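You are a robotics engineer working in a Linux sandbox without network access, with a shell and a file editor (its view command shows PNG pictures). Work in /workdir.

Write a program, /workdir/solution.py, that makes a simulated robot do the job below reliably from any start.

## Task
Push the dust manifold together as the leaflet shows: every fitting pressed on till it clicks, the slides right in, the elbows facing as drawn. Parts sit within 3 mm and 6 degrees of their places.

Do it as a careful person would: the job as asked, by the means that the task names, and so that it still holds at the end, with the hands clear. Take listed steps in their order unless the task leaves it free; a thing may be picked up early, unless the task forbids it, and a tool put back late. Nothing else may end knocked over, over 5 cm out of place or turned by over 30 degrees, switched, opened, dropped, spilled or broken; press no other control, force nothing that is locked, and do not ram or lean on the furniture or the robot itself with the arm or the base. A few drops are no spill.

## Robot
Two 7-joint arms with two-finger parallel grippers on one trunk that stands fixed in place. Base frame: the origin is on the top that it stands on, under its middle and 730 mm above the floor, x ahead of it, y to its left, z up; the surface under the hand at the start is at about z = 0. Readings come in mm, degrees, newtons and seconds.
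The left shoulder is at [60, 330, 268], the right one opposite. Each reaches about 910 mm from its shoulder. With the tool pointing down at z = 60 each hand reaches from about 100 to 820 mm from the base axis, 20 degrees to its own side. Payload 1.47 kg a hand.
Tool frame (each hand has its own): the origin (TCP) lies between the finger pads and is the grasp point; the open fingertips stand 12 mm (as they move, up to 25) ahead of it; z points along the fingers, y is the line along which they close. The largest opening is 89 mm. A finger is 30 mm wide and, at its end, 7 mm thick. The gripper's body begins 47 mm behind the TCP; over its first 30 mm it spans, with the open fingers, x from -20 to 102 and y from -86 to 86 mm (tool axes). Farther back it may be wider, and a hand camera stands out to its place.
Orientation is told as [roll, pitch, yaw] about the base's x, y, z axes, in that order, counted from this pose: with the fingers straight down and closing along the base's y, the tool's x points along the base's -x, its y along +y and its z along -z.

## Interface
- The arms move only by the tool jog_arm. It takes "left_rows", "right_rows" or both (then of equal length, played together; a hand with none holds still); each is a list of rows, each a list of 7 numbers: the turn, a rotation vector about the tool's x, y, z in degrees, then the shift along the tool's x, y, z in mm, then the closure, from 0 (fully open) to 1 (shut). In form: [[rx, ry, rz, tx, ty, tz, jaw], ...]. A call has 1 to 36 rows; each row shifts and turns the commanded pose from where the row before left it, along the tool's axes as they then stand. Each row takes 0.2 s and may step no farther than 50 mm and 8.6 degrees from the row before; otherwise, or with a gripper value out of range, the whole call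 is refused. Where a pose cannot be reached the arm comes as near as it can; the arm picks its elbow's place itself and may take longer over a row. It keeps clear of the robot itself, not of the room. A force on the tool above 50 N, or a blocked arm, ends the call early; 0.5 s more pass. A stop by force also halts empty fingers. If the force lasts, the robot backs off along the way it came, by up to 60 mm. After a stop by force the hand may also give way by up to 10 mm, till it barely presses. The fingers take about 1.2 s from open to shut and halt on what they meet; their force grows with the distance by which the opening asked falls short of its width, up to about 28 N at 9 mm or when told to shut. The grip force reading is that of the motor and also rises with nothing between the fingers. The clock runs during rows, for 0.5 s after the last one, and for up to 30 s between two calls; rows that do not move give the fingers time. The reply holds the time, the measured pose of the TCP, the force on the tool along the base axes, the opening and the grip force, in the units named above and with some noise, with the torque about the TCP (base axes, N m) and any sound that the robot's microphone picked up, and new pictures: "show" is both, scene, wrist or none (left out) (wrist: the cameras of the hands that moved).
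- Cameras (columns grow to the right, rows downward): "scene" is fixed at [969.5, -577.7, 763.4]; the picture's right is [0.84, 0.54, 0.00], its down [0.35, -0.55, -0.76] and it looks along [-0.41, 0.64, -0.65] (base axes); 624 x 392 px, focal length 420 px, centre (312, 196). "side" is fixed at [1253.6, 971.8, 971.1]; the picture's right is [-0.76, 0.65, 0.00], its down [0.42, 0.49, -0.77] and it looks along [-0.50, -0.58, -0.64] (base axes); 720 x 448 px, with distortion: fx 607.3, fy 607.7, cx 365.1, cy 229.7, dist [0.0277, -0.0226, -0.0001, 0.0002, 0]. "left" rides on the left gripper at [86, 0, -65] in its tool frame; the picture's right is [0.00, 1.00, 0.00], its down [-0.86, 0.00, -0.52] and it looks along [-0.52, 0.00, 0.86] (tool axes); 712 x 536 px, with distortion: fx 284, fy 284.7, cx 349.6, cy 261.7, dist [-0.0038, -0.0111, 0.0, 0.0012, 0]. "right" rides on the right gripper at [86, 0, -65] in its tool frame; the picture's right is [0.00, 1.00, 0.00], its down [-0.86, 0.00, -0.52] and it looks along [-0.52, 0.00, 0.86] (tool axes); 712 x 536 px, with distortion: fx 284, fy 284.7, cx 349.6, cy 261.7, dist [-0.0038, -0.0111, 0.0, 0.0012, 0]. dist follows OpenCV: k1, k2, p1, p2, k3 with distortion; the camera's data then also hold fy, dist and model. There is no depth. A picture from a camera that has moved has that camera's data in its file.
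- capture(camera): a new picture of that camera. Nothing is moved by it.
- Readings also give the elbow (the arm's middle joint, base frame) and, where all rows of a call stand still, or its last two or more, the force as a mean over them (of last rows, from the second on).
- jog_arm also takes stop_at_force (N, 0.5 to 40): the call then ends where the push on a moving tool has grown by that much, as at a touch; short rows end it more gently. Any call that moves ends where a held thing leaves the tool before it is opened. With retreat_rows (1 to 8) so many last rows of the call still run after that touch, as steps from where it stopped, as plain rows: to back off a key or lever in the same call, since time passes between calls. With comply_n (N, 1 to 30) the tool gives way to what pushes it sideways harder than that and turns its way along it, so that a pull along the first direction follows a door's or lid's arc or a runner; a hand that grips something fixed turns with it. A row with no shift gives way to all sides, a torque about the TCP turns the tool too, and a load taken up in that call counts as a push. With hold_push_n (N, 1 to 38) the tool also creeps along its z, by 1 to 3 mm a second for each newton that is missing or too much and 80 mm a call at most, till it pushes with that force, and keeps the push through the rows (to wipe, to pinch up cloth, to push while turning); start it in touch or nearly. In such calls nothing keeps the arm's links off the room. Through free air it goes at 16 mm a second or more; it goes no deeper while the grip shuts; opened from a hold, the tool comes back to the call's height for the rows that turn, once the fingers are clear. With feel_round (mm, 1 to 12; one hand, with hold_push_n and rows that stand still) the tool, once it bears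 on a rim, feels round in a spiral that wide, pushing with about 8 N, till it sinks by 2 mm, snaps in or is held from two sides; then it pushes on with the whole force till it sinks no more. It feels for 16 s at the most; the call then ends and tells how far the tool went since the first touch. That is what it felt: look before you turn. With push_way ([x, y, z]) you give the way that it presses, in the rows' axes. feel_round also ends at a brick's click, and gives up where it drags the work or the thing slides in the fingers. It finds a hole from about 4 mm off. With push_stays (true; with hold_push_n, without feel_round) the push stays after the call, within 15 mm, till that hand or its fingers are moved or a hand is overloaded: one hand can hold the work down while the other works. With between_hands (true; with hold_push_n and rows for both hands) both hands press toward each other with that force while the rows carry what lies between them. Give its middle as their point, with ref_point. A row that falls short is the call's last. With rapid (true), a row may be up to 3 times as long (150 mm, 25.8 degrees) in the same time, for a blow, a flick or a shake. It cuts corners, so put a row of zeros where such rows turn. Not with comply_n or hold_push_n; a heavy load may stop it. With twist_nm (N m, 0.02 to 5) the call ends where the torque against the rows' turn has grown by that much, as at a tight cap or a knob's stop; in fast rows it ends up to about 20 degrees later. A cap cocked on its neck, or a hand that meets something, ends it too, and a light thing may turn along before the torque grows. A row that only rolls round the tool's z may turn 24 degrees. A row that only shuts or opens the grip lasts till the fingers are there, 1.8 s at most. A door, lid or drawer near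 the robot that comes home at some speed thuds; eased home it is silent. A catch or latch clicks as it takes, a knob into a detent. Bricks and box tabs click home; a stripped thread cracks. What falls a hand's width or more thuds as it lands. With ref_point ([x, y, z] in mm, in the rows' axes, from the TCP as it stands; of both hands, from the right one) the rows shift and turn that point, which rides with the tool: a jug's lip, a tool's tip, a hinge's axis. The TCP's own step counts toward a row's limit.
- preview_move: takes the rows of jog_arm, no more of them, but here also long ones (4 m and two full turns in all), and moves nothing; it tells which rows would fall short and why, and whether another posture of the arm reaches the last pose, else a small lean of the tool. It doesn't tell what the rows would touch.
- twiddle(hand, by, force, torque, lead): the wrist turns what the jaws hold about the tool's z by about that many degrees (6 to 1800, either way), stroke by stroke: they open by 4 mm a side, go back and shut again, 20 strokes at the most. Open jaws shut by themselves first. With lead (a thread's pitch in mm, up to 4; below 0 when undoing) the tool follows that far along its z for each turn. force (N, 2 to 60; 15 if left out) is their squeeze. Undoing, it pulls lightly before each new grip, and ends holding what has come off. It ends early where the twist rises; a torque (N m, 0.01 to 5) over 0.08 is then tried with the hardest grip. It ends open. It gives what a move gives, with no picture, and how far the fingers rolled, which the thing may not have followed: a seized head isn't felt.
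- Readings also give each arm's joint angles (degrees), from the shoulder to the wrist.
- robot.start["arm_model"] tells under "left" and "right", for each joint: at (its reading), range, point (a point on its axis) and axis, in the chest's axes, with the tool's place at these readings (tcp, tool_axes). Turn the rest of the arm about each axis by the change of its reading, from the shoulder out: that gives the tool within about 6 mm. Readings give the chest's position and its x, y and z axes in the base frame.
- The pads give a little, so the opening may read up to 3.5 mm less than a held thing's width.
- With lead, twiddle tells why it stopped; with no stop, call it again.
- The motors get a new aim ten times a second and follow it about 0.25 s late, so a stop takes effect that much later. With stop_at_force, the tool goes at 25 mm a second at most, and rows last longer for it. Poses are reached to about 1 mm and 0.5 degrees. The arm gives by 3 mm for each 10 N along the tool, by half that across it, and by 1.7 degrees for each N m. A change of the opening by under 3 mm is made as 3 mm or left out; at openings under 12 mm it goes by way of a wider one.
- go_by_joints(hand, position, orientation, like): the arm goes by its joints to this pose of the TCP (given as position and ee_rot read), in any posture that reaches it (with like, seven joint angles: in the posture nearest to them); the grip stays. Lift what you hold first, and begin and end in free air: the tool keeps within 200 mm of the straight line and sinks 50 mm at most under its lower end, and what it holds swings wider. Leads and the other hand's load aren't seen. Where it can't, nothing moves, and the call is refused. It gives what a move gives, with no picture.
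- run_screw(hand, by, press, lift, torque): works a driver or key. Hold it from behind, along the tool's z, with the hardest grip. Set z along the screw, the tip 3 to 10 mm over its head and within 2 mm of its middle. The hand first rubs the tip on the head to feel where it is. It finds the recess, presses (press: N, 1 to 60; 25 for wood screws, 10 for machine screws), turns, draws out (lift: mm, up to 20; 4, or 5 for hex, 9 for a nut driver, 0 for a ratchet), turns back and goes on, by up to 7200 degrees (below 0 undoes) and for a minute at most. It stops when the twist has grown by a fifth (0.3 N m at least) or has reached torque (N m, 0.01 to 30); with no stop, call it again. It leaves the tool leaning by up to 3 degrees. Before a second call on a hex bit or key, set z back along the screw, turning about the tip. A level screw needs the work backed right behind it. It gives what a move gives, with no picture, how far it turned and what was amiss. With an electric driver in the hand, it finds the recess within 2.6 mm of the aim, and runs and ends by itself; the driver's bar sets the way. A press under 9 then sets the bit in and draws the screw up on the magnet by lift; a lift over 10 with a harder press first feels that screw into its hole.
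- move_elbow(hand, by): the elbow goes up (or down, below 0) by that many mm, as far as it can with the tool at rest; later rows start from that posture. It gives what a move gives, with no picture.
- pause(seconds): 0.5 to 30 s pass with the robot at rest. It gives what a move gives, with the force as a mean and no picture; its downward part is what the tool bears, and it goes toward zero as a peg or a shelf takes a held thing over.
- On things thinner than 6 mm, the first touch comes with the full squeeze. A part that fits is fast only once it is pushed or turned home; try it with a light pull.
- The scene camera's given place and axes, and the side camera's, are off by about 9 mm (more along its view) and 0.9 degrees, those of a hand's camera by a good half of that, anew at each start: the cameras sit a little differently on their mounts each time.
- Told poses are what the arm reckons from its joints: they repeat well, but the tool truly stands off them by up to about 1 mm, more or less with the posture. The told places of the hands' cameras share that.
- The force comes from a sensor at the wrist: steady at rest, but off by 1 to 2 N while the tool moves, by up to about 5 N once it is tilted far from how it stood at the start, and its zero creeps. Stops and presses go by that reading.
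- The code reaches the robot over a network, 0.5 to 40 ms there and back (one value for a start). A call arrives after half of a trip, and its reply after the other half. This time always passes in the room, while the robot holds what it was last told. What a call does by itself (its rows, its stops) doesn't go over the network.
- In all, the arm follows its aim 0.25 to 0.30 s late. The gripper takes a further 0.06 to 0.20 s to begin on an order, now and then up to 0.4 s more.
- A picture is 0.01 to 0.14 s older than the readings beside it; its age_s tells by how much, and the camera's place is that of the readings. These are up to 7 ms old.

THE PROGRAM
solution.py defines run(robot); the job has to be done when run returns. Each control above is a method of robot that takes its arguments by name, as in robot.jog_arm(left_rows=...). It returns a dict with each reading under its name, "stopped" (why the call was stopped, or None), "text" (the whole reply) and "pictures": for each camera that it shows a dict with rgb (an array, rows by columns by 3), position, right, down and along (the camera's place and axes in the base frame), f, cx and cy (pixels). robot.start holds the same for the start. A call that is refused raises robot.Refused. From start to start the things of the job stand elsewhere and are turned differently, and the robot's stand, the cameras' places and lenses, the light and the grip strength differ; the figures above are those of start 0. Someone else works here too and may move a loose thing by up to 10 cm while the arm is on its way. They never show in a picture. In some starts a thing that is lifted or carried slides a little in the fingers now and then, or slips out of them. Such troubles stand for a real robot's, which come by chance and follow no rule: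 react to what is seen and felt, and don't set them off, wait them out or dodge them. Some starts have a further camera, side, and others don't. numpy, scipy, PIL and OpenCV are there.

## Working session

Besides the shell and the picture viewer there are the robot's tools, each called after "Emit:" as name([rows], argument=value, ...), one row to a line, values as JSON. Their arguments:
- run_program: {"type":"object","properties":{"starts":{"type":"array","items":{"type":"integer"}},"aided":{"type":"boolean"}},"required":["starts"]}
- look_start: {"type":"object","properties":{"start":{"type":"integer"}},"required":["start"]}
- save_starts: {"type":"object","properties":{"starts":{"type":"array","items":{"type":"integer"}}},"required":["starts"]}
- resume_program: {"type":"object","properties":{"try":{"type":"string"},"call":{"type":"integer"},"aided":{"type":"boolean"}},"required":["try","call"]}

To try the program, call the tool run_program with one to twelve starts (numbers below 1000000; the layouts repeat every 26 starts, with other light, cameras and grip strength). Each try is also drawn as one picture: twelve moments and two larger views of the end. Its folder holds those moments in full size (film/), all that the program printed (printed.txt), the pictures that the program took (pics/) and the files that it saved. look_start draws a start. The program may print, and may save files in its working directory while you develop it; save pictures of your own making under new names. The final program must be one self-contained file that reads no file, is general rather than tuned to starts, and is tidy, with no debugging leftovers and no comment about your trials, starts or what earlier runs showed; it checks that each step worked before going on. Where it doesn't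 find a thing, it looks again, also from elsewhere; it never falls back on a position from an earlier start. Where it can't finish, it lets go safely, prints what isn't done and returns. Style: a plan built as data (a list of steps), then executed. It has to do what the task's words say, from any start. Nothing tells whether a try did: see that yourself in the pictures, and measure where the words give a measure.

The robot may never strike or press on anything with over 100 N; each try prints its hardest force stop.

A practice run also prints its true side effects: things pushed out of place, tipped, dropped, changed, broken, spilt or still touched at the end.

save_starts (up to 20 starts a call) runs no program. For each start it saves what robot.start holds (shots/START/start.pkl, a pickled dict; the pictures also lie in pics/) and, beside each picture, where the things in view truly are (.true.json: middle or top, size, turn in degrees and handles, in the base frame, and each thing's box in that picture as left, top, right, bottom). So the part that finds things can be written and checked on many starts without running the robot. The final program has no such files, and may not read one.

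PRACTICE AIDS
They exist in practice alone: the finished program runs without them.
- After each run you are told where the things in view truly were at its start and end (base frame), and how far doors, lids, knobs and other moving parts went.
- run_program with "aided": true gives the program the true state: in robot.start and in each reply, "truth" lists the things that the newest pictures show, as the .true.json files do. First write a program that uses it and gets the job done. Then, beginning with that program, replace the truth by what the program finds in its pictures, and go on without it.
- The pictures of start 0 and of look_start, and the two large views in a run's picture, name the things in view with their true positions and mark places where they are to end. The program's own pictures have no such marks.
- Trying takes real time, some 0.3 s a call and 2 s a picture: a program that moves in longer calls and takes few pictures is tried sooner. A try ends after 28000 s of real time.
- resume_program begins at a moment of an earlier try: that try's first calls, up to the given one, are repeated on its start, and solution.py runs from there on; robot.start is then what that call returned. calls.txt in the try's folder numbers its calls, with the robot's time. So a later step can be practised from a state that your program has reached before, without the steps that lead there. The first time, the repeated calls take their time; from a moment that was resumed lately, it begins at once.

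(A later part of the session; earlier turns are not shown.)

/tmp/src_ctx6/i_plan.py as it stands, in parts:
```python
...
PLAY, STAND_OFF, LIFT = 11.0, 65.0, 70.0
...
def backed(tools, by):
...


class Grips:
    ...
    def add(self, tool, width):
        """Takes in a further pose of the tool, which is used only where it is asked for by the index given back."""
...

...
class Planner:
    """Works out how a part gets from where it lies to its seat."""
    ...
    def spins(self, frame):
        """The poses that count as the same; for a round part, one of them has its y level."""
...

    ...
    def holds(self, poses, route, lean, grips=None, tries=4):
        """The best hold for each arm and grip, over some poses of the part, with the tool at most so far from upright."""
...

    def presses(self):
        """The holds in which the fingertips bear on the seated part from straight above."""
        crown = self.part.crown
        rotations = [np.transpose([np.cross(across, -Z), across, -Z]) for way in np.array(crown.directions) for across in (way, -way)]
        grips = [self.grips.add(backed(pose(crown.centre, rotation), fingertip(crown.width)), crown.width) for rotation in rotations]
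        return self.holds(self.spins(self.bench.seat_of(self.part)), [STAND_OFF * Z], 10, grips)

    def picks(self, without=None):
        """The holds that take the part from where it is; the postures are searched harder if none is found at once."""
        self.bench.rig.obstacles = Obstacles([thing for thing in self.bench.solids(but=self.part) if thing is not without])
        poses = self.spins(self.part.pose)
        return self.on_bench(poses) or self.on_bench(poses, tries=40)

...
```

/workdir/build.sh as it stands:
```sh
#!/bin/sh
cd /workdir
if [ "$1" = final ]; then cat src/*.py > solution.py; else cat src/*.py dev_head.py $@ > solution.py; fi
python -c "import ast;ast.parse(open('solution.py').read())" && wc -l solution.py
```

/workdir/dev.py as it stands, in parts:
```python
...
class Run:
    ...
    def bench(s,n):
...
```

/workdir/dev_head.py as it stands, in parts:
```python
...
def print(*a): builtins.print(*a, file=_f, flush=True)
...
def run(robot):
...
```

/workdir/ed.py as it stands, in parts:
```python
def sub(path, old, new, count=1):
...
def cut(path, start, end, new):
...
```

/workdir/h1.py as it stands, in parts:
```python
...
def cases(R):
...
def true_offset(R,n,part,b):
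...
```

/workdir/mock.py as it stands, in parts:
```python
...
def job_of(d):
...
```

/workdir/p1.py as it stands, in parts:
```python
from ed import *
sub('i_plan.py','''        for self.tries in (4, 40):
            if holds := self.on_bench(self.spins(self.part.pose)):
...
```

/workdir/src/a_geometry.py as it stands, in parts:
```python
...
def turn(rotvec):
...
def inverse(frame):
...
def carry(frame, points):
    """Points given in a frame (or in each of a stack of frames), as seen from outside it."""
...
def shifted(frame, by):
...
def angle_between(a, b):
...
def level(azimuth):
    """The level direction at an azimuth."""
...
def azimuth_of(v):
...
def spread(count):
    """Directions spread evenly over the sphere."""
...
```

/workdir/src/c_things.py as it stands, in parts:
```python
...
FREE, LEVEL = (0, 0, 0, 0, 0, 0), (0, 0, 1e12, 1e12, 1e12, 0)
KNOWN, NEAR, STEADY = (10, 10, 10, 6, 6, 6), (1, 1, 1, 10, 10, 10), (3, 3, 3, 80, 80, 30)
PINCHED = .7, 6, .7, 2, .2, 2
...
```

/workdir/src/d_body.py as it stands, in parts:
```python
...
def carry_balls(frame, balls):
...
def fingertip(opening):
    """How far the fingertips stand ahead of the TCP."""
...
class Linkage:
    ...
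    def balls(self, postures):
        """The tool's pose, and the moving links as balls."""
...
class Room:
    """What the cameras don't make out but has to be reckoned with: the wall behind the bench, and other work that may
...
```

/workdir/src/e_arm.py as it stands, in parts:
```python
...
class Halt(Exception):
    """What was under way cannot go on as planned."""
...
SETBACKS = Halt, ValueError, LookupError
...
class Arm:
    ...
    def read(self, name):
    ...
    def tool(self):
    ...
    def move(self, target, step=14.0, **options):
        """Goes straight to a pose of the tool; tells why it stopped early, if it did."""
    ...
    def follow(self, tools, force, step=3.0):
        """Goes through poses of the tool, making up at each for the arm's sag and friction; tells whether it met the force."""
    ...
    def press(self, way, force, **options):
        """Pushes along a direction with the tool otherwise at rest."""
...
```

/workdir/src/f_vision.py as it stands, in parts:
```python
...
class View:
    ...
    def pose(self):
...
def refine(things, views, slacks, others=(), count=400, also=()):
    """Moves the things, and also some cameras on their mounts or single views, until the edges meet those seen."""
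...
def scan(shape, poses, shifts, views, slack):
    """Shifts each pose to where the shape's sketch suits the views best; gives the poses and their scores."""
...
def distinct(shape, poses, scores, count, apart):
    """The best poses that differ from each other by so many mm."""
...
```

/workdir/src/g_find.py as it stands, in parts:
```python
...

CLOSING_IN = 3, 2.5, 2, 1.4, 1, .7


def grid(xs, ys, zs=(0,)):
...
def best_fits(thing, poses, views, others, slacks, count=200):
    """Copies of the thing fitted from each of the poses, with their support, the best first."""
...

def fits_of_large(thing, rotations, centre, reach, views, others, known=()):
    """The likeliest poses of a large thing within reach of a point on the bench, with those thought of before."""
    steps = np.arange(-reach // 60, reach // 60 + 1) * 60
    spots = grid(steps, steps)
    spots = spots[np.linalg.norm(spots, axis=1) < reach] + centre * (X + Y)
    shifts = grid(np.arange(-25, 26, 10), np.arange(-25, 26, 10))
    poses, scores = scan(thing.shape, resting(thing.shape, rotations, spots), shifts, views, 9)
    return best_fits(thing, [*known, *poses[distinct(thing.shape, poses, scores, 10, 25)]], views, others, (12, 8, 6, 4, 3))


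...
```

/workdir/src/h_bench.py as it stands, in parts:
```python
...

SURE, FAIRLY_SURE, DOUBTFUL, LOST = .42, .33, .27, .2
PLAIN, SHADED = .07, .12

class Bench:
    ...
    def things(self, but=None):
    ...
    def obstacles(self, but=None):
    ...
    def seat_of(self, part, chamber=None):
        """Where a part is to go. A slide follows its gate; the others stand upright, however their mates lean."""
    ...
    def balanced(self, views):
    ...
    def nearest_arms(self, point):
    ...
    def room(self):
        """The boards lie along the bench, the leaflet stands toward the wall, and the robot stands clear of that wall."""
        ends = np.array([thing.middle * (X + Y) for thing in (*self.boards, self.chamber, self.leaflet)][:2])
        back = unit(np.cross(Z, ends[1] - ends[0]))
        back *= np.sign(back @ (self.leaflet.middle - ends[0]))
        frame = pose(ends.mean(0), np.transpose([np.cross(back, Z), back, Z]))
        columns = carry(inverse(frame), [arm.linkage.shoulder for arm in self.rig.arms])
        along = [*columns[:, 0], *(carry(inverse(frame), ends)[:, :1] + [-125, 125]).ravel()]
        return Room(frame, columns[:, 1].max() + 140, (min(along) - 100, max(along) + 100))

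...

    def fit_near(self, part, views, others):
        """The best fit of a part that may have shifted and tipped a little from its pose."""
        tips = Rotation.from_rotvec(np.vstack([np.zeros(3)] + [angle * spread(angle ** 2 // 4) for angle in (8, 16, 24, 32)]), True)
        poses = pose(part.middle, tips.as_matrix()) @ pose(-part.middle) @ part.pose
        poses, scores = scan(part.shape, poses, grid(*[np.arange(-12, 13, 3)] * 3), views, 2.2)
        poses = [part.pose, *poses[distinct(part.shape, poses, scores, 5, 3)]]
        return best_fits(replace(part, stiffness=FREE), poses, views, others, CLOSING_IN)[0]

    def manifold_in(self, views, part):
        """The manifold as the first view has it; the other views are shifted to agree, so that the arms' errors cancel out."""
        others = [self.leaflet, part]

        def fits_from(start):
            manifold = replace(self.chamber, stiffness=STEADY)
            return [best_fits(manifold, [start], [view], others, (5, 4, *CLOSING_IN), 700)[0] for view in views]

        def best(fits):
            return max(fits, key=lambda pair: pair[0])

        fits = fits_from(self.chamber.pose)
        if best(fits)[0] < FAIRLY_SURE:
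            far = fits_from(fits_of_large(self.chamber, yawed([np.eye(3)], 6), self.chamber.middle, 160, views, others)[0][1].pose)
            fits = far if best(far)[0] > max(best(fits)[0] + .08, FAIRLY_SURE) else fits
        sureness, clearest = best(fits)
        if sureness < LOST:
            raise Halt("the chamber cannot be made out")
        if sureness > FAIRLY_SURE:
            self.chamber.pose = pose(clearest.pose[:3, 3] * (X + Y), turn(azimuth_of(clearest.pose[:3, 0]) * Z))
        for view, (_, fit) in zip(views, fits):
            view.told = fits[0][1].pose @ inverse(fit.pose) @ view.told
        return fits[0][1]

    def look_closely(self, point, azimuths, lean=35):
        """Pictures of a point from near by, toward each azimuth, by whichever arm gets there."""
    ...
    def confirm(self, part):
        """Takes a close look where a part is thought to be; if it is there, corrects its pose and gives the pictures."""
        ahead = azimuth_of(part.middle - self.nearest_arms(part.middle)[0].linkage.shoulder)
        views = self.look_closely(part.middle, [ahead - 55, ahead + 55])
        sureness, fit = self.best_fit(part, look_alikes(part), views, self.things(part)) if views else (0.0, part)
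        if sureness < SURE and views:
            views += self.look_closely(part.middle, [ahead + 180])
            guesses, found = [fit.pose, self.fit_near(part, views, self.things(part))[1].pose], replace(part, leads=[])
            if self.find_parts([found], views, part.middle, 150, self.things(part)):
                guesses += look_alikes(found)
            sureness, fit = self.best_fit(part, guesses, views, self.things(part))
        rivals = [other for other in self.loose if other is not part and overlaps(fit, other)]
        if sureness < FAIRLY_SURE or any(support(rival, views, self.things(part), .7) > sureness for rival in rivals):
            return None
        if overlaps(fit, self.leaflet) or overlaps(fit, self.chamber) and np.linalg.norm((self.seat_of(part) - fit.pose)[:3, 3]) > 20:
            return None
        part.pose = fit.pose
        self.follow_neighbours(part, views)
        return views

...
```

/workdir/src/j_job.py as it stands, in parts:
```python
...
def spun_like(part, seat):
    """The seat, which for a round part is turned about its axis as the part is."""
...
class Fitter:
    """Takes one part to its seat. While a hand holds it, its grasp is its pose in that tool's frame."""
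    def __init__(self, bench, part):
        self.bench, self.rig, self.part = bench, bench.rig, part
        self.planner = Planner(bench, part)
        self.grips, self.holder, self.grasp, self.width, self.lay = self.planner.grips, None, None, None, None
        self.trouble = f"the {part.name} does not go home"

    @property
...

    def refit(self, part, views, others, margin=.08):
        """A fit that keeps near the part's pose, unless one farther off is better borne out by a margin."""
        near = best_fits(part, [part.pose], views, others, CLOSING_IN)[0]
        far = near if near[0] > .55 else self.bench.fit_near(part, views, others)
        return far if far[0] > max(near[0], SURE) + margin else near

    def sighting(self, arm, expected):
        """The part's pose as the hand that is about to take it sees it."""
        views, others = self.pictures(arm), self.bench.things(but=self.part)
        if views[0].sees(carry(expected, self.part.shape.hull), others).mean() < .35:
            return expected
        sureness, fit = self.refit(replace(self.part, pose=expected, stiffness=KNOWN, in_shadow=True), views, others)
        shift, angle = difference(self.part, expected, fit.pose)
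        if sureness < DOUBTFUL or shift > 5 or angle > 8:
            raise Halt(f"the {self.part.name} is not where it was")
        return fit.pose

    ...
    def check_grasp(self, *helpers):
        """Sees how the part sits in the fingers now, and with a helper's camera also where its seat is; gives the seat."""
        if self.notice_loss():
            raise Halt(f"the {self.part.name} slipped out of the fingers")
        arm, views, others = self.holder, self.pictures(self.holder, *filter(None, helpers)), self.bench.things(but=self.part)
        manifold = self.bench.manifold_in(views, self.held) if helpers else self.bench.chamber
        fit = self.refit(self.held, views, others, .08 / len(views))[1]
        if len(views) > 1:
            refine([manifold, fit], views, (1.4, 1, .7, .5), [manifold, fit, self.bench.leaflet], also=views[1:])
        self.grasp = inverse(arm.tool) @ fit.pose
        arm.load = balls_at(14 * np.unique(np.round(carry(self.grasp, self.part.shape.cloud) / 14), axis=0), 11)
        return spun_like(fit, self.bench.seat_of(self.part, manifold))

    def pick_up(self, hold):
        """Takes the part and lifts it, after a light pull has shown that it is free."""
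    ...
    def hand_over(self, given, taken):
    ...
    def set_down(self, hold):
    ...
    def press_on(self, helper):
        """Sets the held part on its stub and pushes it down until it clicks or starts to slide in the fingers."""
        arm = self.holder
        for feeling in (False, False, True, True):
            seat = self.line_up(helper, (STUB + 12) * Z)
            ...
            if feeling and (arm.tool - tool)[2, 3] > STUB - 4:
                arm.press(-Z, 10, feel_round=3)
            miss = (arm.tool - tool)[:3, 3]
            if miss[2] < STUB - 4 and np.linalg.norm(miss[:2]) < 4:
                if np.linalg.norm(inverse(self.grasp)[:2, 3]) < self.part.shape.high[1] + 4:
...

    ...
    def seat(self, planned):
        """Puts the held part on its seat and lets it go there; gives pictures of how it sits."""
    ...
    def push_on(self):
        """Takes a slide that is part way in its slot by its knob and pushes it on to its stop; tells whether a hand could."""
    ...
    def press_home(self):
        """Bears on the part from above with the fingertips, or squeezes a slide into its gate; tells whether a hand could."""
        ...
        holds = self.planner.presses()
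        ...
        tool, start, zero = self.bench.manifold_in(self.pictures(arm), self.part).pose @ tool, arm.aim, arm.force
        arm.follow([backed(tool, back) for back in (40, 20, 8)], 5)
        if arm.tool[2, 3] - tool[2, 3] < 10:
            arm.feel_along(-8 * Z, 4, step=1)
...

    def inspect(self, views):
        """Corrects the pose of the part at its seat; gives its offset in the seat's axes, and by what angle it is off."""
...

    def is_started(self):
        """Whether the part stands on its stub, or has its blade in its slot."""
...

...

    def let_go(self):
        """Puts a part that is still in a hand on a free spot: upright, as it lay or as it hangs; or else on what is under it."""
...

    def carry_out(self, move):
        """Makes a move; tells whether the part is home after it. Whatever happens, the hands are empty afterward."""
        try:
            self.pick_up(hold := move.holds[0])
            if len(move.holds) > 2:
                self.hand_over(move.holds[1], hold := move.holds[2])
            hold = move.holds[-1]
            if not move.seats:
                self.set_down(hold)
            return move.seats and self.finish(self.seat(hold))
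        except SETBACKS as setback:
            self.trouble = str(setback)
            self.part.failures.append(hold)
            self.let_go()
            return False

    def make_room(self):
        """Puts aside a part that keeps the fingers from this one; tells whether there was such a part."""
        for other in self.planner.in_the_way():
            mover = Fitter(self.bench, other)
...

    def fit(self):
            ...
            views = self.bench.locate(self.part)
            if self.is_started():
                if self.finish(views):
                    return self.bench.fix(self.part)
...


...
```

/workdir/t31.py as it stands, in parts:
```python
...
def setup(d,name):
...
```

```bash
cd /workdir && python - <<'P'
import re,glob
for f in sorted(glob.glob('runs/01[4-9]*/log.txt')+glob.glob('runs/022*/log.txt')):
    cur=''
    for i,l in enumerate(open(f),1):
        s=l.strip()
        if s.startswith('> fit '): cur=s[6:]
        m=re.match(r'< check_grasp (.*?)\[(.*?)\] \[(.*?)\] (.*)',s)
        if m:
            t=[float(x) for x in m.group(2).split()]; r=[float(x) for x in m.group(3).split()]
            if any(k in cur for k in ('riser','cap','adaptor')): r=r[:2]
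            if max(map(abs,r))>4 or max(map(abs,t))>4.5: print(f[5:17],i,cur,m.group(1)[-10:],t,r,re.sub(' +',' ',m.group(4)))
P
```

```text
014_start104 700 blue slide 0.31 0.32  [-0.4, 6.4, -6.5] [9.2, -0.0, 0.2] err [-3.5 0.2 -6.2] tilt 8.8/1 yaw 81.1/81.0
014_start104 706 blue slide 0.33 0.34  [0.4, 0.5, -7.8] [-3.7, -0.5, 0.5] err [ -3.8 -0.4 -13.8] tilt 3.7/9 yaw 88.3/88.0
014_start104 713 blue slide 0.27 0.28  [-0.0, -0.9, 8.9] [4.0, 0.0, -1.6] err [-2.9 -0.1 -5.8] tilt 2.8/6 yaw 86.3/88.0
014_start104 721 blue slide 0.30 0.30  [-0.1, 2.7, -10.3] [0.4, -0.4, 1.8] err [ -4.7 -0.1 -15.2] tilt 1.2/9 yaw 89.7/89.0
014_start104 729 blue slide 0.25 0.30  [-1.1, -2.7, 4.6] [-3.2, 0.7, -0.3] err [ -3.6 -0.9 -10.8] tilt 2.1/8 yaw 87.6/87.0
014_start104 741 blue slide 0.32 0.32  [-0.1, -0.4, 9.1] [4.2, -0.3, -0.4] err [-2.2 -1.2 -1.8] tilt 3.9/7 yaw 86.7/87.0
014_start104 761 blue slide 0.30 0.30  [1.2, -0.2, -12.9] [-6.1, 0.4, -0.9] err [ -3.4 -0.8 -14.4] tilt 4.8/10 yaw 86.9/87.0
014_start104 796 blue slide 0.26 0.29  [0.1, -0.9, 10.9] [4.8, -0.9, -0.3] err [-2.9 -1. -3.1] tilt 5.5/4 yaw 87.0/87.0
014_start104 812 blue slide 0.26 0.28  [0.6, 0.1, -12.6] [-5.6, -0.2, -0.0] err [ -3.9 0. -14.8] tilt 3.9/9 yaw 87.7/88.0
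014_start104 1794 small elbow 0.62  [0.9, -2.8, -0.9] [-4.1, -1.7, 0.4] err [ 0.6 -1.2 -0.4] tilt 37.4/42 yaw 30.4/31.0
014_start119 322 blue slide 0.13 0.27  [1.6, 14.5, -15.7] [16.1, -3.4, -0.5] err [ -9.9 -0.2 -15.8] tilt 16.3/1 yaw 89.4/90.0
014_start119 332 blue slide 0.04 0.35  [1.2, -9.3, 18.6] [-16.1, 3.2, 1.1] err [-1. -1.6 1.1] tilt 16.5/17 yaw -59.3/-60.0
014_start119 368 blue slide 0.29 0.35  [0.2, 6.7, 6.8] [42.2, -0.2, 0.0] err [ 0.5 -0.1 7. ] tilt 42.1/4 yaw 89.9/90.0
014_start119 375 blue slide 0.27 0.30  [0.1, -0.2, -17.9] [0.3, 0.2, -0.7] err [ -4.5 0.5 -11.5] tilt 0.3/47 yaw 89.4/90.0
014_start119 410 blue slide 0.27 0.28  [0.0, -5.2, -0.5] [-11.9, 0.0, -0.4] err [ -1.3 -0.2 -12.6] tilt 12.3/48 yaw 90.3/91.0
014_start119 418 blue slide 0.29 0.29  [-0.8, 4.4, 3.7] [11.6, 0.0, 0.8] err [-6.5 -0.1 -8.4] tilt 10.9/36 yaw 91.0/91.0
014_start119 426 blue slide 0.26 0.29  [-1.5, -4.7, -2.1] [-11.5, 3.7, -0.0] err [ -2.3 -0.9 -11.3] tilt 13.1/48 yaw 89.8/90.0
014_start119 796 blue slide 0.28 0.29  [-1.0, -7.5, -0.4] [2.2, -0.0, 0.2] err [ 6.5 -0.5 0.2] tilt 2.1/1 yaw 90.4/91.0
014_start119 898 blue slide 0.23 0.27  [1.6, 5.4, -0.1] [-1.7, -0.5, 0.7] err [ 0.4 -1.7 0.1] tilt 1.8/3 yaw -29.2/-29.0
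014_start119 930 blue slide 0.29 0.32  [-0.3, -12.3, 4.8] [-8.6, -1.6, -1.9] err [-6. -9.1 5.5] tilt 8.7/0 yaw -31.6/-30.0
016_start104 1005 small elbow 0.27 0.57  [-5.8, 0.4, 5.5] [-1.8, 10.4, -2.3] err [0.3 0.3 0.9] tilt 9.6/9 yaw 84.1/84.0
016_start113 563 blue gate 0.22 0.58  [-0.6, 0.8, -7.7] [1.8, 2.0, -0.9] err [ 0.5 -0.3 -0.4] tilt 3.5/3 yaw -91.0/179.0
016_start113 1264 blue slide 0.26 0.35  [2.4, -5.0, -9.4] [3.4, 29.4, 24.1] err [ 8.8 2.9 -10. ] tilt 28.4/4 yaw 75.9/49.0
016_start113 1282 blue slide 0.12 0.36  [-14.3, 9.8, 17.0] [34.1, 6.7, -0.1] err [-2.1 7.4 10.6] tilt 34.6/29 yaw -118.2/-146.0
016_start113 1325 blue slide 0.18 0.49  [-8.2, -0.2, -0.6] [0.8, 17.3, 4.1] err [-2.9 -2.8 -1.3] tilt 16.4/1 yaw 53.8/49.0
016_start113 1336 blue slide 0.21 0.38  [-0.3, 5.6, 2.3] [30.3, 17.3, 5.6] err [ 0.9 -1.5 -2.7] tilt 34.7/17 yaw 159.7/146.0
016_start113 1887 yellow slide 0.29 0.39  [3.6, -0.8, 0.3] [0.0, -6.3, -6.8] err [ 0.7 1.7 -2.2] tilt 6.1/1 yaw 41.1/48.0
016_start113 1909 yellow slide 0.37 0.55  [-1.8, -3.5, 2.8] [1.7, 6.5, 3.9] err [ 2.3 -0.8 0.3] tilt 6.9/7 yaw 51.8/55.0
016_start113 4923 medium elbow 0.41 0.59  [0.4, 1.1, 0.7] [1.0, -0.4, -4.2] err [ 0.8 -0.4 0.3] tilt 74.1/75 yaw -17.1/132.0
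016_start119 699 red slide 0.37 0.55  [0.5, -1.4, -3.9] [-6.6, 0.4, -0.9] err [ 0.6 0.8 -2.3] tilt 6.7/4 yaw 89.0/90.0
016_start119 1086 large riser 0.28 0.59  [5.3, -0.0, 0.5] [-0.9, -2.5] err [-0.6 0.2 -0.2] tilt 90.6/90 yaw -112.9/69.0
016_start119 1265 small elbow 0.36 0.62  [-3.1, 2.8, 3.9] [3.6, 5.6, -1.5] err [ 0.5 0.3 -0.4] tilt 4.2/4 yaw 89.1/89.0
016_start128 866 medium riser 0.31 0.59  [-4.8, 3.8, -2.3] [2.9, 3.9] err [1.2 0.9 2. ] tilt 97.4/93 yaw 106.4/-150.0
016_start128 881 medium riser 0.40 0.60  [5.0, -4.3, 1.0] [-4.2, -3.1] err [-0.2 -0. 0.5] tilt 5.1/5 yaw 88.5/-108.0
019_start105 395 red gate 0.20 0.50  [4.6, -0.6, -6.7] [-2.0, -9.0, -1.1] err [ 0. -0.1 -0.7] tilt 9.3/11 yaw 83.9/85.0
019_start105 471 blue slide 0.26 0.41  [6.7, -3.3, -9.8] [2.2, 23.5, 11.3] err [ 5.4 11. -11.1] tilt 23.4/0 yaw 97.3/85.0
019_start105 532 blue slide 0.19 0.48  [-0.0, 7.4, -4.0] [-0.1, 0.1, -1.9] err [-2.3 -0.4 -0.2] tilt 0.2/1 yaw 84.1/86.0
019_start105 675 yellow slide 0.42 0.56  [0.3, -0.1, -2.1] [-4.7, -2.1, -1.0] err [-0.6 -0.2 -1.5] tilt 5.1/6 yaw 84.3/84.0
019_start107 1088 yellow slide 0.30 0.66  [-1.2, -3.6, -5.1] [-5.9, -0.1, -0.4] err [-1.9 1.3 -0.9] tilt 5.8/5 yaw -90.4/-91.0
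019_start107 1264 yellow slide 0.27 0.44  [1.8, -9.8, -8.8] [-25.2, -3.4, -2.7] err [-3.1 0.7 7.1] tilt 26.9/41 yaw 88.8/90.0
019_start107 1279 yellow slide 0.18 0.34  [3.0, -5.0, -9.8] [-19.1, -1.8, 5.4] err [ 1.7 3.3 -2.8] tilt 18.8/15 yaw 97.7/95.0
019_start107 1338 red slide 0.39 0.54  [1.9, 0.7, 0.2] [-0.1, 4.8, -0.4] err [ 0.1 1. -0.3] tilt 5.8/1 yaw 89.1/90.0
019_start112 453 blue slide 0.23 0.37  [11.2, -0.8, 14.3] [-25.5, 0.5, -0.1] err [-4. 11.4 13.5] tilt 25.3/0 yaw 89.8/90.0
019_start112 702 yellow slide 0.24 0.39  [-1.7, -6.7, 2.5] [26.8, -4.3, 5.0] err [ 7. -1.6 14.5] tilt 30.8/27 yaw 87.8/84.0
019_start112 717 yellow slide 0.15 0.38  [-1.9, -10.4, -10.9] [-7.0, -4.1, 1.2] err [ 3.6 0.7 13.5] tilt 8.2/74 yaw -118.7/-126.0
019_start112 1594 red slide 0.37 0.52  [-6.6, 0.3, 5.6] [0.1, -0.6, 1.0] err [ 5. -1.2 4.5] tilt 1.6/1 yaw 151.6/151.0
019_start112 1599 red slide 0.35 0.57  [4.0, -0.7, -4.7] [-1.5, 0.3, -0.4] err [0.4 1. 0. ] tilt 1.5/1 yaw -150.5/-150.0
019_start112 1659 red slide 0.29 0.64  [0.0, -4.1, -5.7] [-7.6, 0.3, -0.0] err [-0.2 -0.7 -0.8] tilt 7.7/8 yaw 0.2/0.0
019_start113 608 blue slide 0.21 0.35  [11.2, -10.6, 8.9] [-29.7, 2.9, -1.3] err [13.4 4.3 9. ] tilt 26.8/0 yaw 44.5/46.0
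019_start113 645 blue slide 0.20 0.54  [-0.1, -5.7, -10.7] [-24.2, 18.7, -3.8] err [-0.1 5. 6.2] tilt 31.2/25 yaw 45.2/54.0
019_start113 666 blue slide 0.30 0.60  [3.5, 0.0, -7.0] [-1.4, -19.6, 0.1] err [ 0.5 1.4 -0. ] tilt 19.9/20 yaw 48.6/49.0
019_start113 1105 blue slide 0.11 0.34  [-12.2, -4.1, -6.3] [-30.7, 3.0, -2.4] err [-11.2 -6.3 7.7] tilt 30.9/30 yaw 45.2/48.0
019_start113 1812 medium elbow 0.39 0.55  [0.3, 1.8, 0.4] [1.3, -0.4, -5.6] err [ 0.7 -0.3 0.3] tilt 74.1/75 yaw -17.3/132.0
022_start146 1435 small elbow 0.40 0.54  [-5.2, -1.6, 5.4] [-0.7, 10.0, 2.8] err [ 0.2 -0.6 0.3] tilt 8.4/9 yaw -0.5/-1.0
022_start148 110 adaptor 0.52 0.56  [4.5, -2.0, -1.3] [0.9, -4.9] err [-1.5 1.1 0.3] tilt 5.0/5 yaw -141.1/86.0
022_start148 1143 medium elbow 0.40 0.64  [3.2, -0.5, -1.1] [-0.1, -4.3, 0.1] err [ 0. -0.7 0.7] tilt 4.3/3 yaw 176.3/-93.0
022_start149 101 adaptor 0.41 0.55  [5.0, 0.3, 1.0] [0.7, -4.3] err [-0.5 0.7 1.6] tilt 4.3/5 yaw 108.7/-51.0
022_start149 812 small riser 0.41 0.58  [3.5, 0.3, -1.4] [-0.1, -7.4] err [-0.3 0.3 0.1] tilt 7.3/7 yaw -88.0/77.0
022_start149 1157 medium elbow 0.46 0.55  [2.3, -1.4, -1.7] [-0.1, -2.3, -5.7] err [ 0.8 -0.7 0.7] tilt 2.2/3 yaw -3.8/92.0
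```

```bash
cd /workdir && export OMP_NUM_THREADS=1 OPENBLAS_NUM_THREADS=1 && cp -r src /tmp/src_ctx7 && python - <<'P'
from ed import *
# fits near a pose move to g_find
cut('h_bench.py','    def fit_near(self, part, views, others):','    def manifold_in','')
sub('g_find.py','''def fits_of_large(''','''def fit_near(part, views, others):
    """The best fit of a part that may have shifted and tipped from its pose; a pinched one only along the pads."""
    if part.stiffness == PINCHED:
        steps = np.arange(-18, 19, 3)
        tips, shifts = np.arange(-40, 41, 4)[:, None] * part.axes[:, 1], grid(steps, [0], steps) @ part.axes.T
    else:
        tips = np.vstack([np.zeros(3)] + [angle * spread(angle ** 2 // 4) for angle in (8, 16, 24, 32)])
        part, shifts = replace(part, stiffness=FREE), grid(*[np.arange(-12, 13, 3)] * 3)
    poses, scores = scan(part.shape, pose(part.middle, turn(tips)) @ pose(-part.middle) @ part.pose, shifts, views, 2.2)
    return best_fits(part, [part.pose, *poses[distinct(part.shape, poses, scores, 5, 3)]], views, others, CLOSING_IN)[0]


def fit_in(view, thing, others):
    """A thing as one view has it, which may be some mm from where other views have it, since the arms err differently."""
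    thing, slacks = replace(thing, stiffness=STEADY), (4, *CLOSING_IN)
    near = best_fits(thing, [thing.pose], [view], others, slacks, 700)[0]
    if near[0] > SURE:
        return near
    starts = shifted(thing.pose, 5 * level(np.arange(0, 360, 45)) @ view.pose[:3, :3].T)
    far = best_fits(thing, starts, [view], others, slacks, 700)[0]
    return far if far[0] > near[0] + .04 else near


def fits_of_large(''')
sub('h_bench.py','''SURE, FAIRLY_SURE, DOUBTFUL, LOST = .42, .33, .27, .2
PLAIN''','PLAIN')
sub('g_find.py','CLOSING_IN = 3, 2.5, 2, 1.4, 1, .7\n','CLOSING_IN = 3, 2.5, 2, 1.4, 1, .7\nSURE, FAIRLY_SURE, DOUBTFUL, LOST = .42, .33, .27, .2\n')
sub('h_bench.py','self.fit_near(part, views, self.things(part))','fit_near(part, views, self.things(part))')
sub('h_bench.py','''            manifold = replace(self.chamber, stiffness=STEADY)
            return [best_fits(manifold, [start], [view], others, (5, 4, *CLOSING_IN), 700)[0] for view in views]
''','''            return [fit_in(view, replace(self.chamber, pose=start), others) for view in views]
''')
cut('j_job.py','    def refit(self','    def sighting','''    def refit(self, part, views, others, margin=.08):
        """A fit that keeps near the part's pose, unless one farther off is better borne out by a margin."""
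        near = best_fits(part, [part.pose], views, others, CLOSING_IN)[0]
        far = near if near[0] > .55 else fit_near(part, views, others)
        sureness, fit = far if far[0] > max(near[0], SURE) + margin else near
        return sureness, replace(fit, pose=spun_like(part, fit.pose))

''')
sub('j_job.py','shift > 5 or angle > 8:\n            raise Halt(f"the {self.part.name} is not where','shift > 10 or angle > 8:\n            raise Halt(f"the {self.part.name} is not where')
cut('j_job.py','        manifold = self.bench.manifold_in(views, self.held) if helpers','        self.grasp = inverse(arm.tool) @ fit.pose','''        manifold = self.bench.manifold_in(views, self.held) if helpers else self.bench.chamber
        fit = self.refit(self.held, views[:1], others)[1]
        for view in views[1:]:
            sureness, seen = fit_in(view, fit, [manifold])
            if sureness > FAIRLY_SURE and np.linalg.norm(miss := fit.middle - seen.middle) > 2:
                manifold.pose, view.told = shifted(manifold.pose, miss), shifted(view.told, miss)
            fit = self.refit(fit, views, [manifold, self.bench.leaflet], .04)[1]
            refine([manifold, fit], views, (2, 1.4, 1, .7, .5), [manifold, fit, self.bench.leaflet], also=[view])
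''')
P
cat h3.py | head -50
```

```text
# replay of check_grasp / inspect against truth
from dev import *
from t28 import nominal
from h1 import cases,true_offset
import sys
def slid(part,views,others):
    across=part.axes[:,1]; steps=np.arange(-15,16,2.5)
    poses=np.stack([turned_about(part.middle,a*across)@part.pose for a in range(-40,41,4)])
    poses,scores=scan(part.shape,poses,grid(steps,[0],steps)@part.axes.T,views,2.2)
    return best_fits(part,[part.pose,*poses[distinct(part.shape,poses,scores,4,3)]],views,others,CLOSING_IN)[0]
for d in sys.argv[1:]:
    R=Run(d); last=None
    for n,kind in cases(R):
        b=R.bench(n); nominal(b); p=b.part
        if kind!='line' or last==(p.name,kind) and (p.kind!='slide' or n%4): continue
        last=(p.name,kind)
        tc,tt,ty,cc,cy=true_offset(R,n,p,b)
        if cc[2]<0: break
        V=b.balanced([R.view(n),R.view(n+1)]); t=time.time()
        try: m=b.manifold_in(V,p)
        except Halt as e: print(n,e); continue
        O=[m,b.leaflet]; arm=[a for a in b.rig.arms if a.side==R.pics[n]['holder']][0]
        f=replace(p,stiffness=PINCHED,axes=arm.tool[:3,:3],in_shadow=True)
        def err(f,m):
            rel=carry(inverse(m.pose),f.middle)-turn(-cy*Z)@(tc-cc*(X+Y))
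            return '%s t%4.1f y%4.1f'%(rel.round(1),angle_between(f.pose[:3,2],Z)-tt,0 if p.is_round else (azimuth_of(f.pose[:3,0])-ty+45)%90-45)
        s1,a=slid(f,V[:1],O); e1=err(a,m)
        s3,c=slid(f,V,O); e3=err(c,m)
        j=replace(c); refine([m,j],V,(1.4,1,.7,.5),[m,j,b.leaflet],also=V[1:]); s2=support(j,V,O,.7)
        print(d[-3:],n,p.name.ljust(12),'one %.2f'%s1,e1.ljust(30),'two %.2f'%s3,e3.ljust(30),'joint %.2f'%s2,err(j,m).ljust(30),'%.1f'%(time.time()-t),flush=True)
```

```bash
cd /workdir && export OMP_NUM_THREADS=1 OPENBLAS_NUM_THREADS=1 && sed -n 1,22p h1.py | cut -c1-220; cat > h4.py <<'P'
# replay of the real check_grasp at line-ups against truth: h4.py [-o] run...
import sys
from dev import *
if '-o' in sys.argv:
    import dev
    for _f in sorted(glob.glob('/tmp/src_ctx7/*.py')): exec(compile(open(_f).read(),_f,'exec'),dev.__dict__)
    from dev import *
from h1 import cases,true_offset
Planner.__init__=lambda s,b,p: setattr(s,'grips',None)
for d in [a for a in sys.argv[1:] if a[0]!='-']:
    R=Run(d); last=None; E=[]
    for n,kind in cases(R):
        b=R.bench(n); p=b.part
        if kind!='line' or last==(p.name,kind): continue
        last=(p.name,kind)
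        tc,tt,ty,cc,cy=true_offset(R,n,p,b)
        if cc[2]<0: break
        V=b.balanced([R.view(n),R.view(n+1)]); t=time.time(); e=R.pics[n]
        F=Fitter(b,b.parts[p.name]); F.holder=[a for a in b.rig.arms if a.side==e['holder']][0]; F.grasp=e['grasp']; F.width=5; F.pictures=lambda *a:V
        mi=b.manifold_in; M=[]; b.manifold_in=lambda *a:(M.append(mi(*a)),M[0])[1]
        try: F.check_grasp(F.holder.other)
        except Halt as x: print(n,x); continue
        f,m=F.held,M[0]
        rel=carry(inverse(m.pose),f.middle)-turn(-cy*Z)@(tc-cc*(X+Y)); yw=0 if p.is_round else (azimuth_of(f.pose[:3,0])-ty+45)%90-45; ti=angle_between(f.pose[:3,2],Z)-tt
        E.append([np.linalg.norm(rel[:2]),abs(rel[2]),abs(ti),abs(yw),time.time()-t])
        if E[-1][0]>1.9 or abs(rel[2])>1.8 or abs(yw)>2 or abs(ti)>2.5: print('  ',n,p.name,rel.round(1),'t%.1f y%.1f'%(ti,yw),flush=True)
    print(d,len(E),'mean',np.mean(E,0),flush=True)
P
A="022_start144 022_start146 022_start148 022_start149 019_start105 019_start107"; (python h4.py -o $A > /tmp/m1.txt 2>&1 & python h4.py $A > /tmp/m2.txt 2>&1; wait); echo OLD; cat /tmp/m1.txt; echo NEW; cat /tmp/m2.txt
```

```text
# replay: per-view alignment of the manifold in line_up / inspect pictures
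from dev import *
from t28 import nominal
import sys
def cases(R):
    for n,e in R.pics.items():
        st=e['stack']
        if n+1 in R.pics and R.pics[n+1]['stack']==st and R.pics[n+1]['side']!=e['side'] and R.pics[n+1]['calls']==e['calls']+1:
            if st[-1]=='check_grasp' and 'seat' in st: yield n,'line'
            elif st[-1]=='seat': yield n,'insp'
def true_offset(R,n,part,b):
    T={t['name']:t for k in range(1,n+2) for t in (R.pics[k]['truth'] or [])}
    c=T['dust manifold chamber']; t=T[tname(part)]
    return np.array(t['centre']),t['tilt'],t['yaw'],np.array(c['centre']),c['yaw']
if __name__=='__main__':
  for d in sys.argv[1:]:
    R=Run(d); first=list(R.steps)[0]; C=R.steps[first]['poses']['chamber']; seen=set()
    for n,kind in cases(R):
        b=R.bench(n); nominal(b); p=b.part
        if (p.name,kind) in seen: continue
        seen.add((p.name,kind))
        tc,tt,ty,cc,cy=true_offset(R,n,p,b)
OLD
   182 large riser [ 3.3 -7.9 -2.2] t0.5 y0.0
022_start144 13 mean [1.55 0.56 0.54 0.3  0.71]
022_start146 14 mean [0.75 0.6  0.52 0.13 0.36]
   80 yellow slide [-0.4  0.2 -0.2] t-2.6 y0.1
022_start148 14 mean [0.46 0.49 0.76 0.26 0.36]
   149 medium elbow [-0.6  0.1  0.2] t-0.7 y-6.0
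022_start149 14 mean [0.76 0.42 0.56 0.71 0.55]
019_start105 13 mean [0.84 0.47 0.72 0.38 0.57]
   77 blue slide [2.5 0.2 0.7] t0.5 y-0.5
   172 red slide [ 2.9 -0.2 -0.6] t0.5 y-0.4
019_start107 11 mean [1.26 0.62 0.34 0.14 0.72]
NEW
   182 large riser [ 2.1 -1.7 -1.3] t0.6 y0.0
022_start144 13 mean [0.92 0.56 0.56 0.3  1.17]
022_start146 14 mean [0.74 0.59 0.56 0.16 0.68]
022_start148 14 mean [0.5  0.51 0.64 0.27 0.81]
022_start149 14 mean [0.82 0.5  0.55 0.23 0.96]
   94 yellow slide [-0.9  2.1  0.7] t-2.5 y0.6
019_start105 13 mean [1.03 0.44 0.93 0.37 1.02]
   77 blue slide [2.6 0.1 0.6] t0.4 y-0.5
   172 red slide [ 3.  -0.2 -0.7] t0.5 y-0.4
019_start107 11 mean [1.22 0.52 0.35 0.16 1.33]
```

```bash
cd /workdir && export OMP_NUM_THREADS=1 OPENBLAS_NUM_THREADS=1 && python - <<'P'
from ed import *
cut('i_plan.py','    def presses(self):','    def picks(self','''    def presses(self):
        """The holds in which the fingertips bear on the seated part from above, flat or with their corners."""
        crown, seats = self.part.crown, self.spins(self.bench.seat_of(self.part))
        rotations = [np.transpose([np.cross(across, -Z), across, -Z]) for way in np.array(crown.directions) for across in (way, -way)]
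        tips = [pose(rotation=turn(lean * Y)) @ pose((14 * np.sign(lean), 0, -fingertip(crown.width))) for lean in (0, 17, -17, 34, -34)]
        grips = [self.grips.add(pose(crown.centre, rotation) @ tip, crown.width) for rotation, tip in product(rotations, tips)]
        return self.holds(seats, [STAND_OFF * Z], 36, grips) or self.holds(seats, [STAND_OFF * Z], 36, grips, tries=40)

''')
sub('j_job.py','''        arm.follow([backed(tool, back) for back in (40, 20, 8)], 5)
''','''        arm.follow([backed(shifted(tool, 8 * Z), back) for back in (32, 12, 0)], 5)
''')
cut('j_job.py','    def is_started(self):','    def let_go','''    def is_started(self, slack=0.0):
        """Whether the part stands on its stub, or has its blade in its slot."""
        (x, y, z), angle = self.offset()
        if self.part.kind == "slide":
            return np.hypot(x, z) < 5 + slack and -2 * self.part.radius - 12 < y < 4 + slack and angle < 10
        return np.hypot(x, y) < 4 + slack and abs(z) < 8 + slack and angle < 7

    def is_askew(self):
        """Whether the part is turned so far on its stub that it had better be set on anew, while tries are left."""
        turned = azimuth_of((inverse(self.bench.seat_of(self.part)) @ self.part.pose)[:3, 0])
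        return not self.part.is_round and abs(turned) > min(3 + .7 * len(self.part.failures), 5.5)

    def finish(self, views):
        """Checks the part on its seat and presses it home where it isn't yet; tells whether it is."""
        sliding = self.part.kind == "slide"
        for pressed in range(4 if sliding else 3):
            if pressed:
                near = not sliding or self.offset()[0][1] > -8
                if not (near and self.press_home() or sliding and self.push_on()):
                    break
                ahead = azimuth_of(self.part.middle - self.bench.nearest_arms(self.part.middle)[0].linkage.shoulder)
                views = self.bench.look_closely(self.part.middle, [ahead - 55, ahead + 55])
            offset, _ = self.inspect(views)
            if self.rig.clicks and not sliding:
                return True
            if not self.is_started():
                break
            if self.part.held_fast and np.linalg.norm(offset) < 3 or sliding and offset[1] > -1.2:
                return True
            if not sliding and self.is_askew():
                break
        return False

''')
cut('j_job.py','    def carry_out(self','    def make_room','''    def carry_out(self, move):
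        """Makes a move; tells whether the part is home after it. Whatever happens, the hands are empty afterward."""
        try:
            self.pick_up(hold := move.holds[0])
            if len(move.holds) > 2:
                self.hand_over(move.holds[1], hold := move.holds[2])
            hold = move.holds[-1]
            if not move.seats:
                self.set_down(hold)
            elif not self.finish(self.seat(hold)):
                raise Halt(f"the {self.part.name} does not go home")
            return move.seats
        except SETBACKS as setback:
            self.trouble = str(setback)
            self.part.failures.append(hold)
            self.let_go()
            return False

''')
sub('j_job.py','''        self.trouble = f"the {part.name} does not go home"
''','''        self.trouble = f"the {part.name} does not get to its seat"
''')
sub('j_job.py','''            if self.is_started():
                if self.finish(views):''','''            if self.is_started(slack=5):
                if self.finish(views):''')
sub('j_job.py',"for feeling in (False, False, True, True):","for feeling in (0, 0, 3, 5):")
sub('j_job.py',"arm.press(-Z, 10, feel_round=3)","arm.press(-Z, 10, feel_round=feeling)")
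sub('j_job.py',"np.linalg.norm(miss[:2]) < 4:","np.linalg.norm(miss[:2]) < 4 + feeling / 2:")
sub('h_bench.py','''        return Room(frame, columns[:, 1].max() + 140, (min(along) - 100, max(along) + 100))''',
'''        taken = carry_balls(inverse(frame), np.vstack([arm.linkage.balls(arm.linkage.rest)[1] for arm in self.rig.arms]))
        wall = max(columns[:, 1].max() + 140, np.max(taken[:, 1] + taken[:, 3]))
        return Room(frame, wall, (min(along) - 100, max(along) + 100))''')
P
cat > t36.py <<'P'
from t31 import *
for d in '022_start144 022_start146 022_start148 022_start149 021_start137 021_start140 021_start141 021_start142 021_start143 016_start128 w23 w9 w17 016_start104'.split():
    b=job_of(d).bench; r=b.rig.room; col=carry(inverse(r.frame),[a.linkage.shoulder for a in b.rig.arms])[:,1]
    print(d,round(r.wall-col.max()),col.round(),end=' | ')
for d,n in (('022_start148','large elbow'),('021_start137','small riser'),('021_start141','small elbow')):
    b,p=setup(d,n); p.pose=b.seat_of(p); pl=Planner(b,p); b.rig.obstacles=b.obstacles(but=p)
    print(d,n,[(h.arm.side,round(angle_between(h.tool[:3,2],-Z)),round(h.cost,1)) for h in pl.presses()[:4]])
P
python t36.py
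```

```text
022_start144 157 [395. 401.] | 022_start146 182 [436. 424.] | 022_start148 140 [484. 477.] | 022_start149 160 [482. 496.] | 021_start137 193 [441. 436.] | 021_start140 140 [420. 346.] | 021_start141 140 [491. 501.] | 021_start142 174 [393. 383.] | 021_start143 140 [504. 474.] | 016_start128 140 [-28. 444.] | w23 221 [488.  28.] | w9 259 [498.   9.] | w17 162 [398. 405.] | 016_start104 140 [465. 444.] | 022_start148 large elbow [('left', 17, np.float64(0.7)), ('left', 34, np.float64(2.4)), ('left', 34, np.float64(3.8)), ('left', 17, np.float64(4.4))]
021_start137 small riser [('right', 17, np.float64(0.8)), ('right', 17, np.float64(0.8)), ('right', 17, np.float64(0.8)), ('right', 17, np.float64(0.8))]
021_start141 small elbow [('left', 17, np.float64(1.7)), ('left', 17, np.float64(1.7)), ('right', 34, np.float64(2.5)), ('right', 34, np.float64(2.5))]
```

```bash
cd /workdir && export OMP_NUM_THREADS=1 OPENBLAS_NUM_THREADS=1
./build.sh && python mock.py 022_start148:large_elbow:blue_slide
```

```text
2525 solution.py
== 022_start148 [-169.  170.] [-137.  169.]
  calls 45 cpu 3
```

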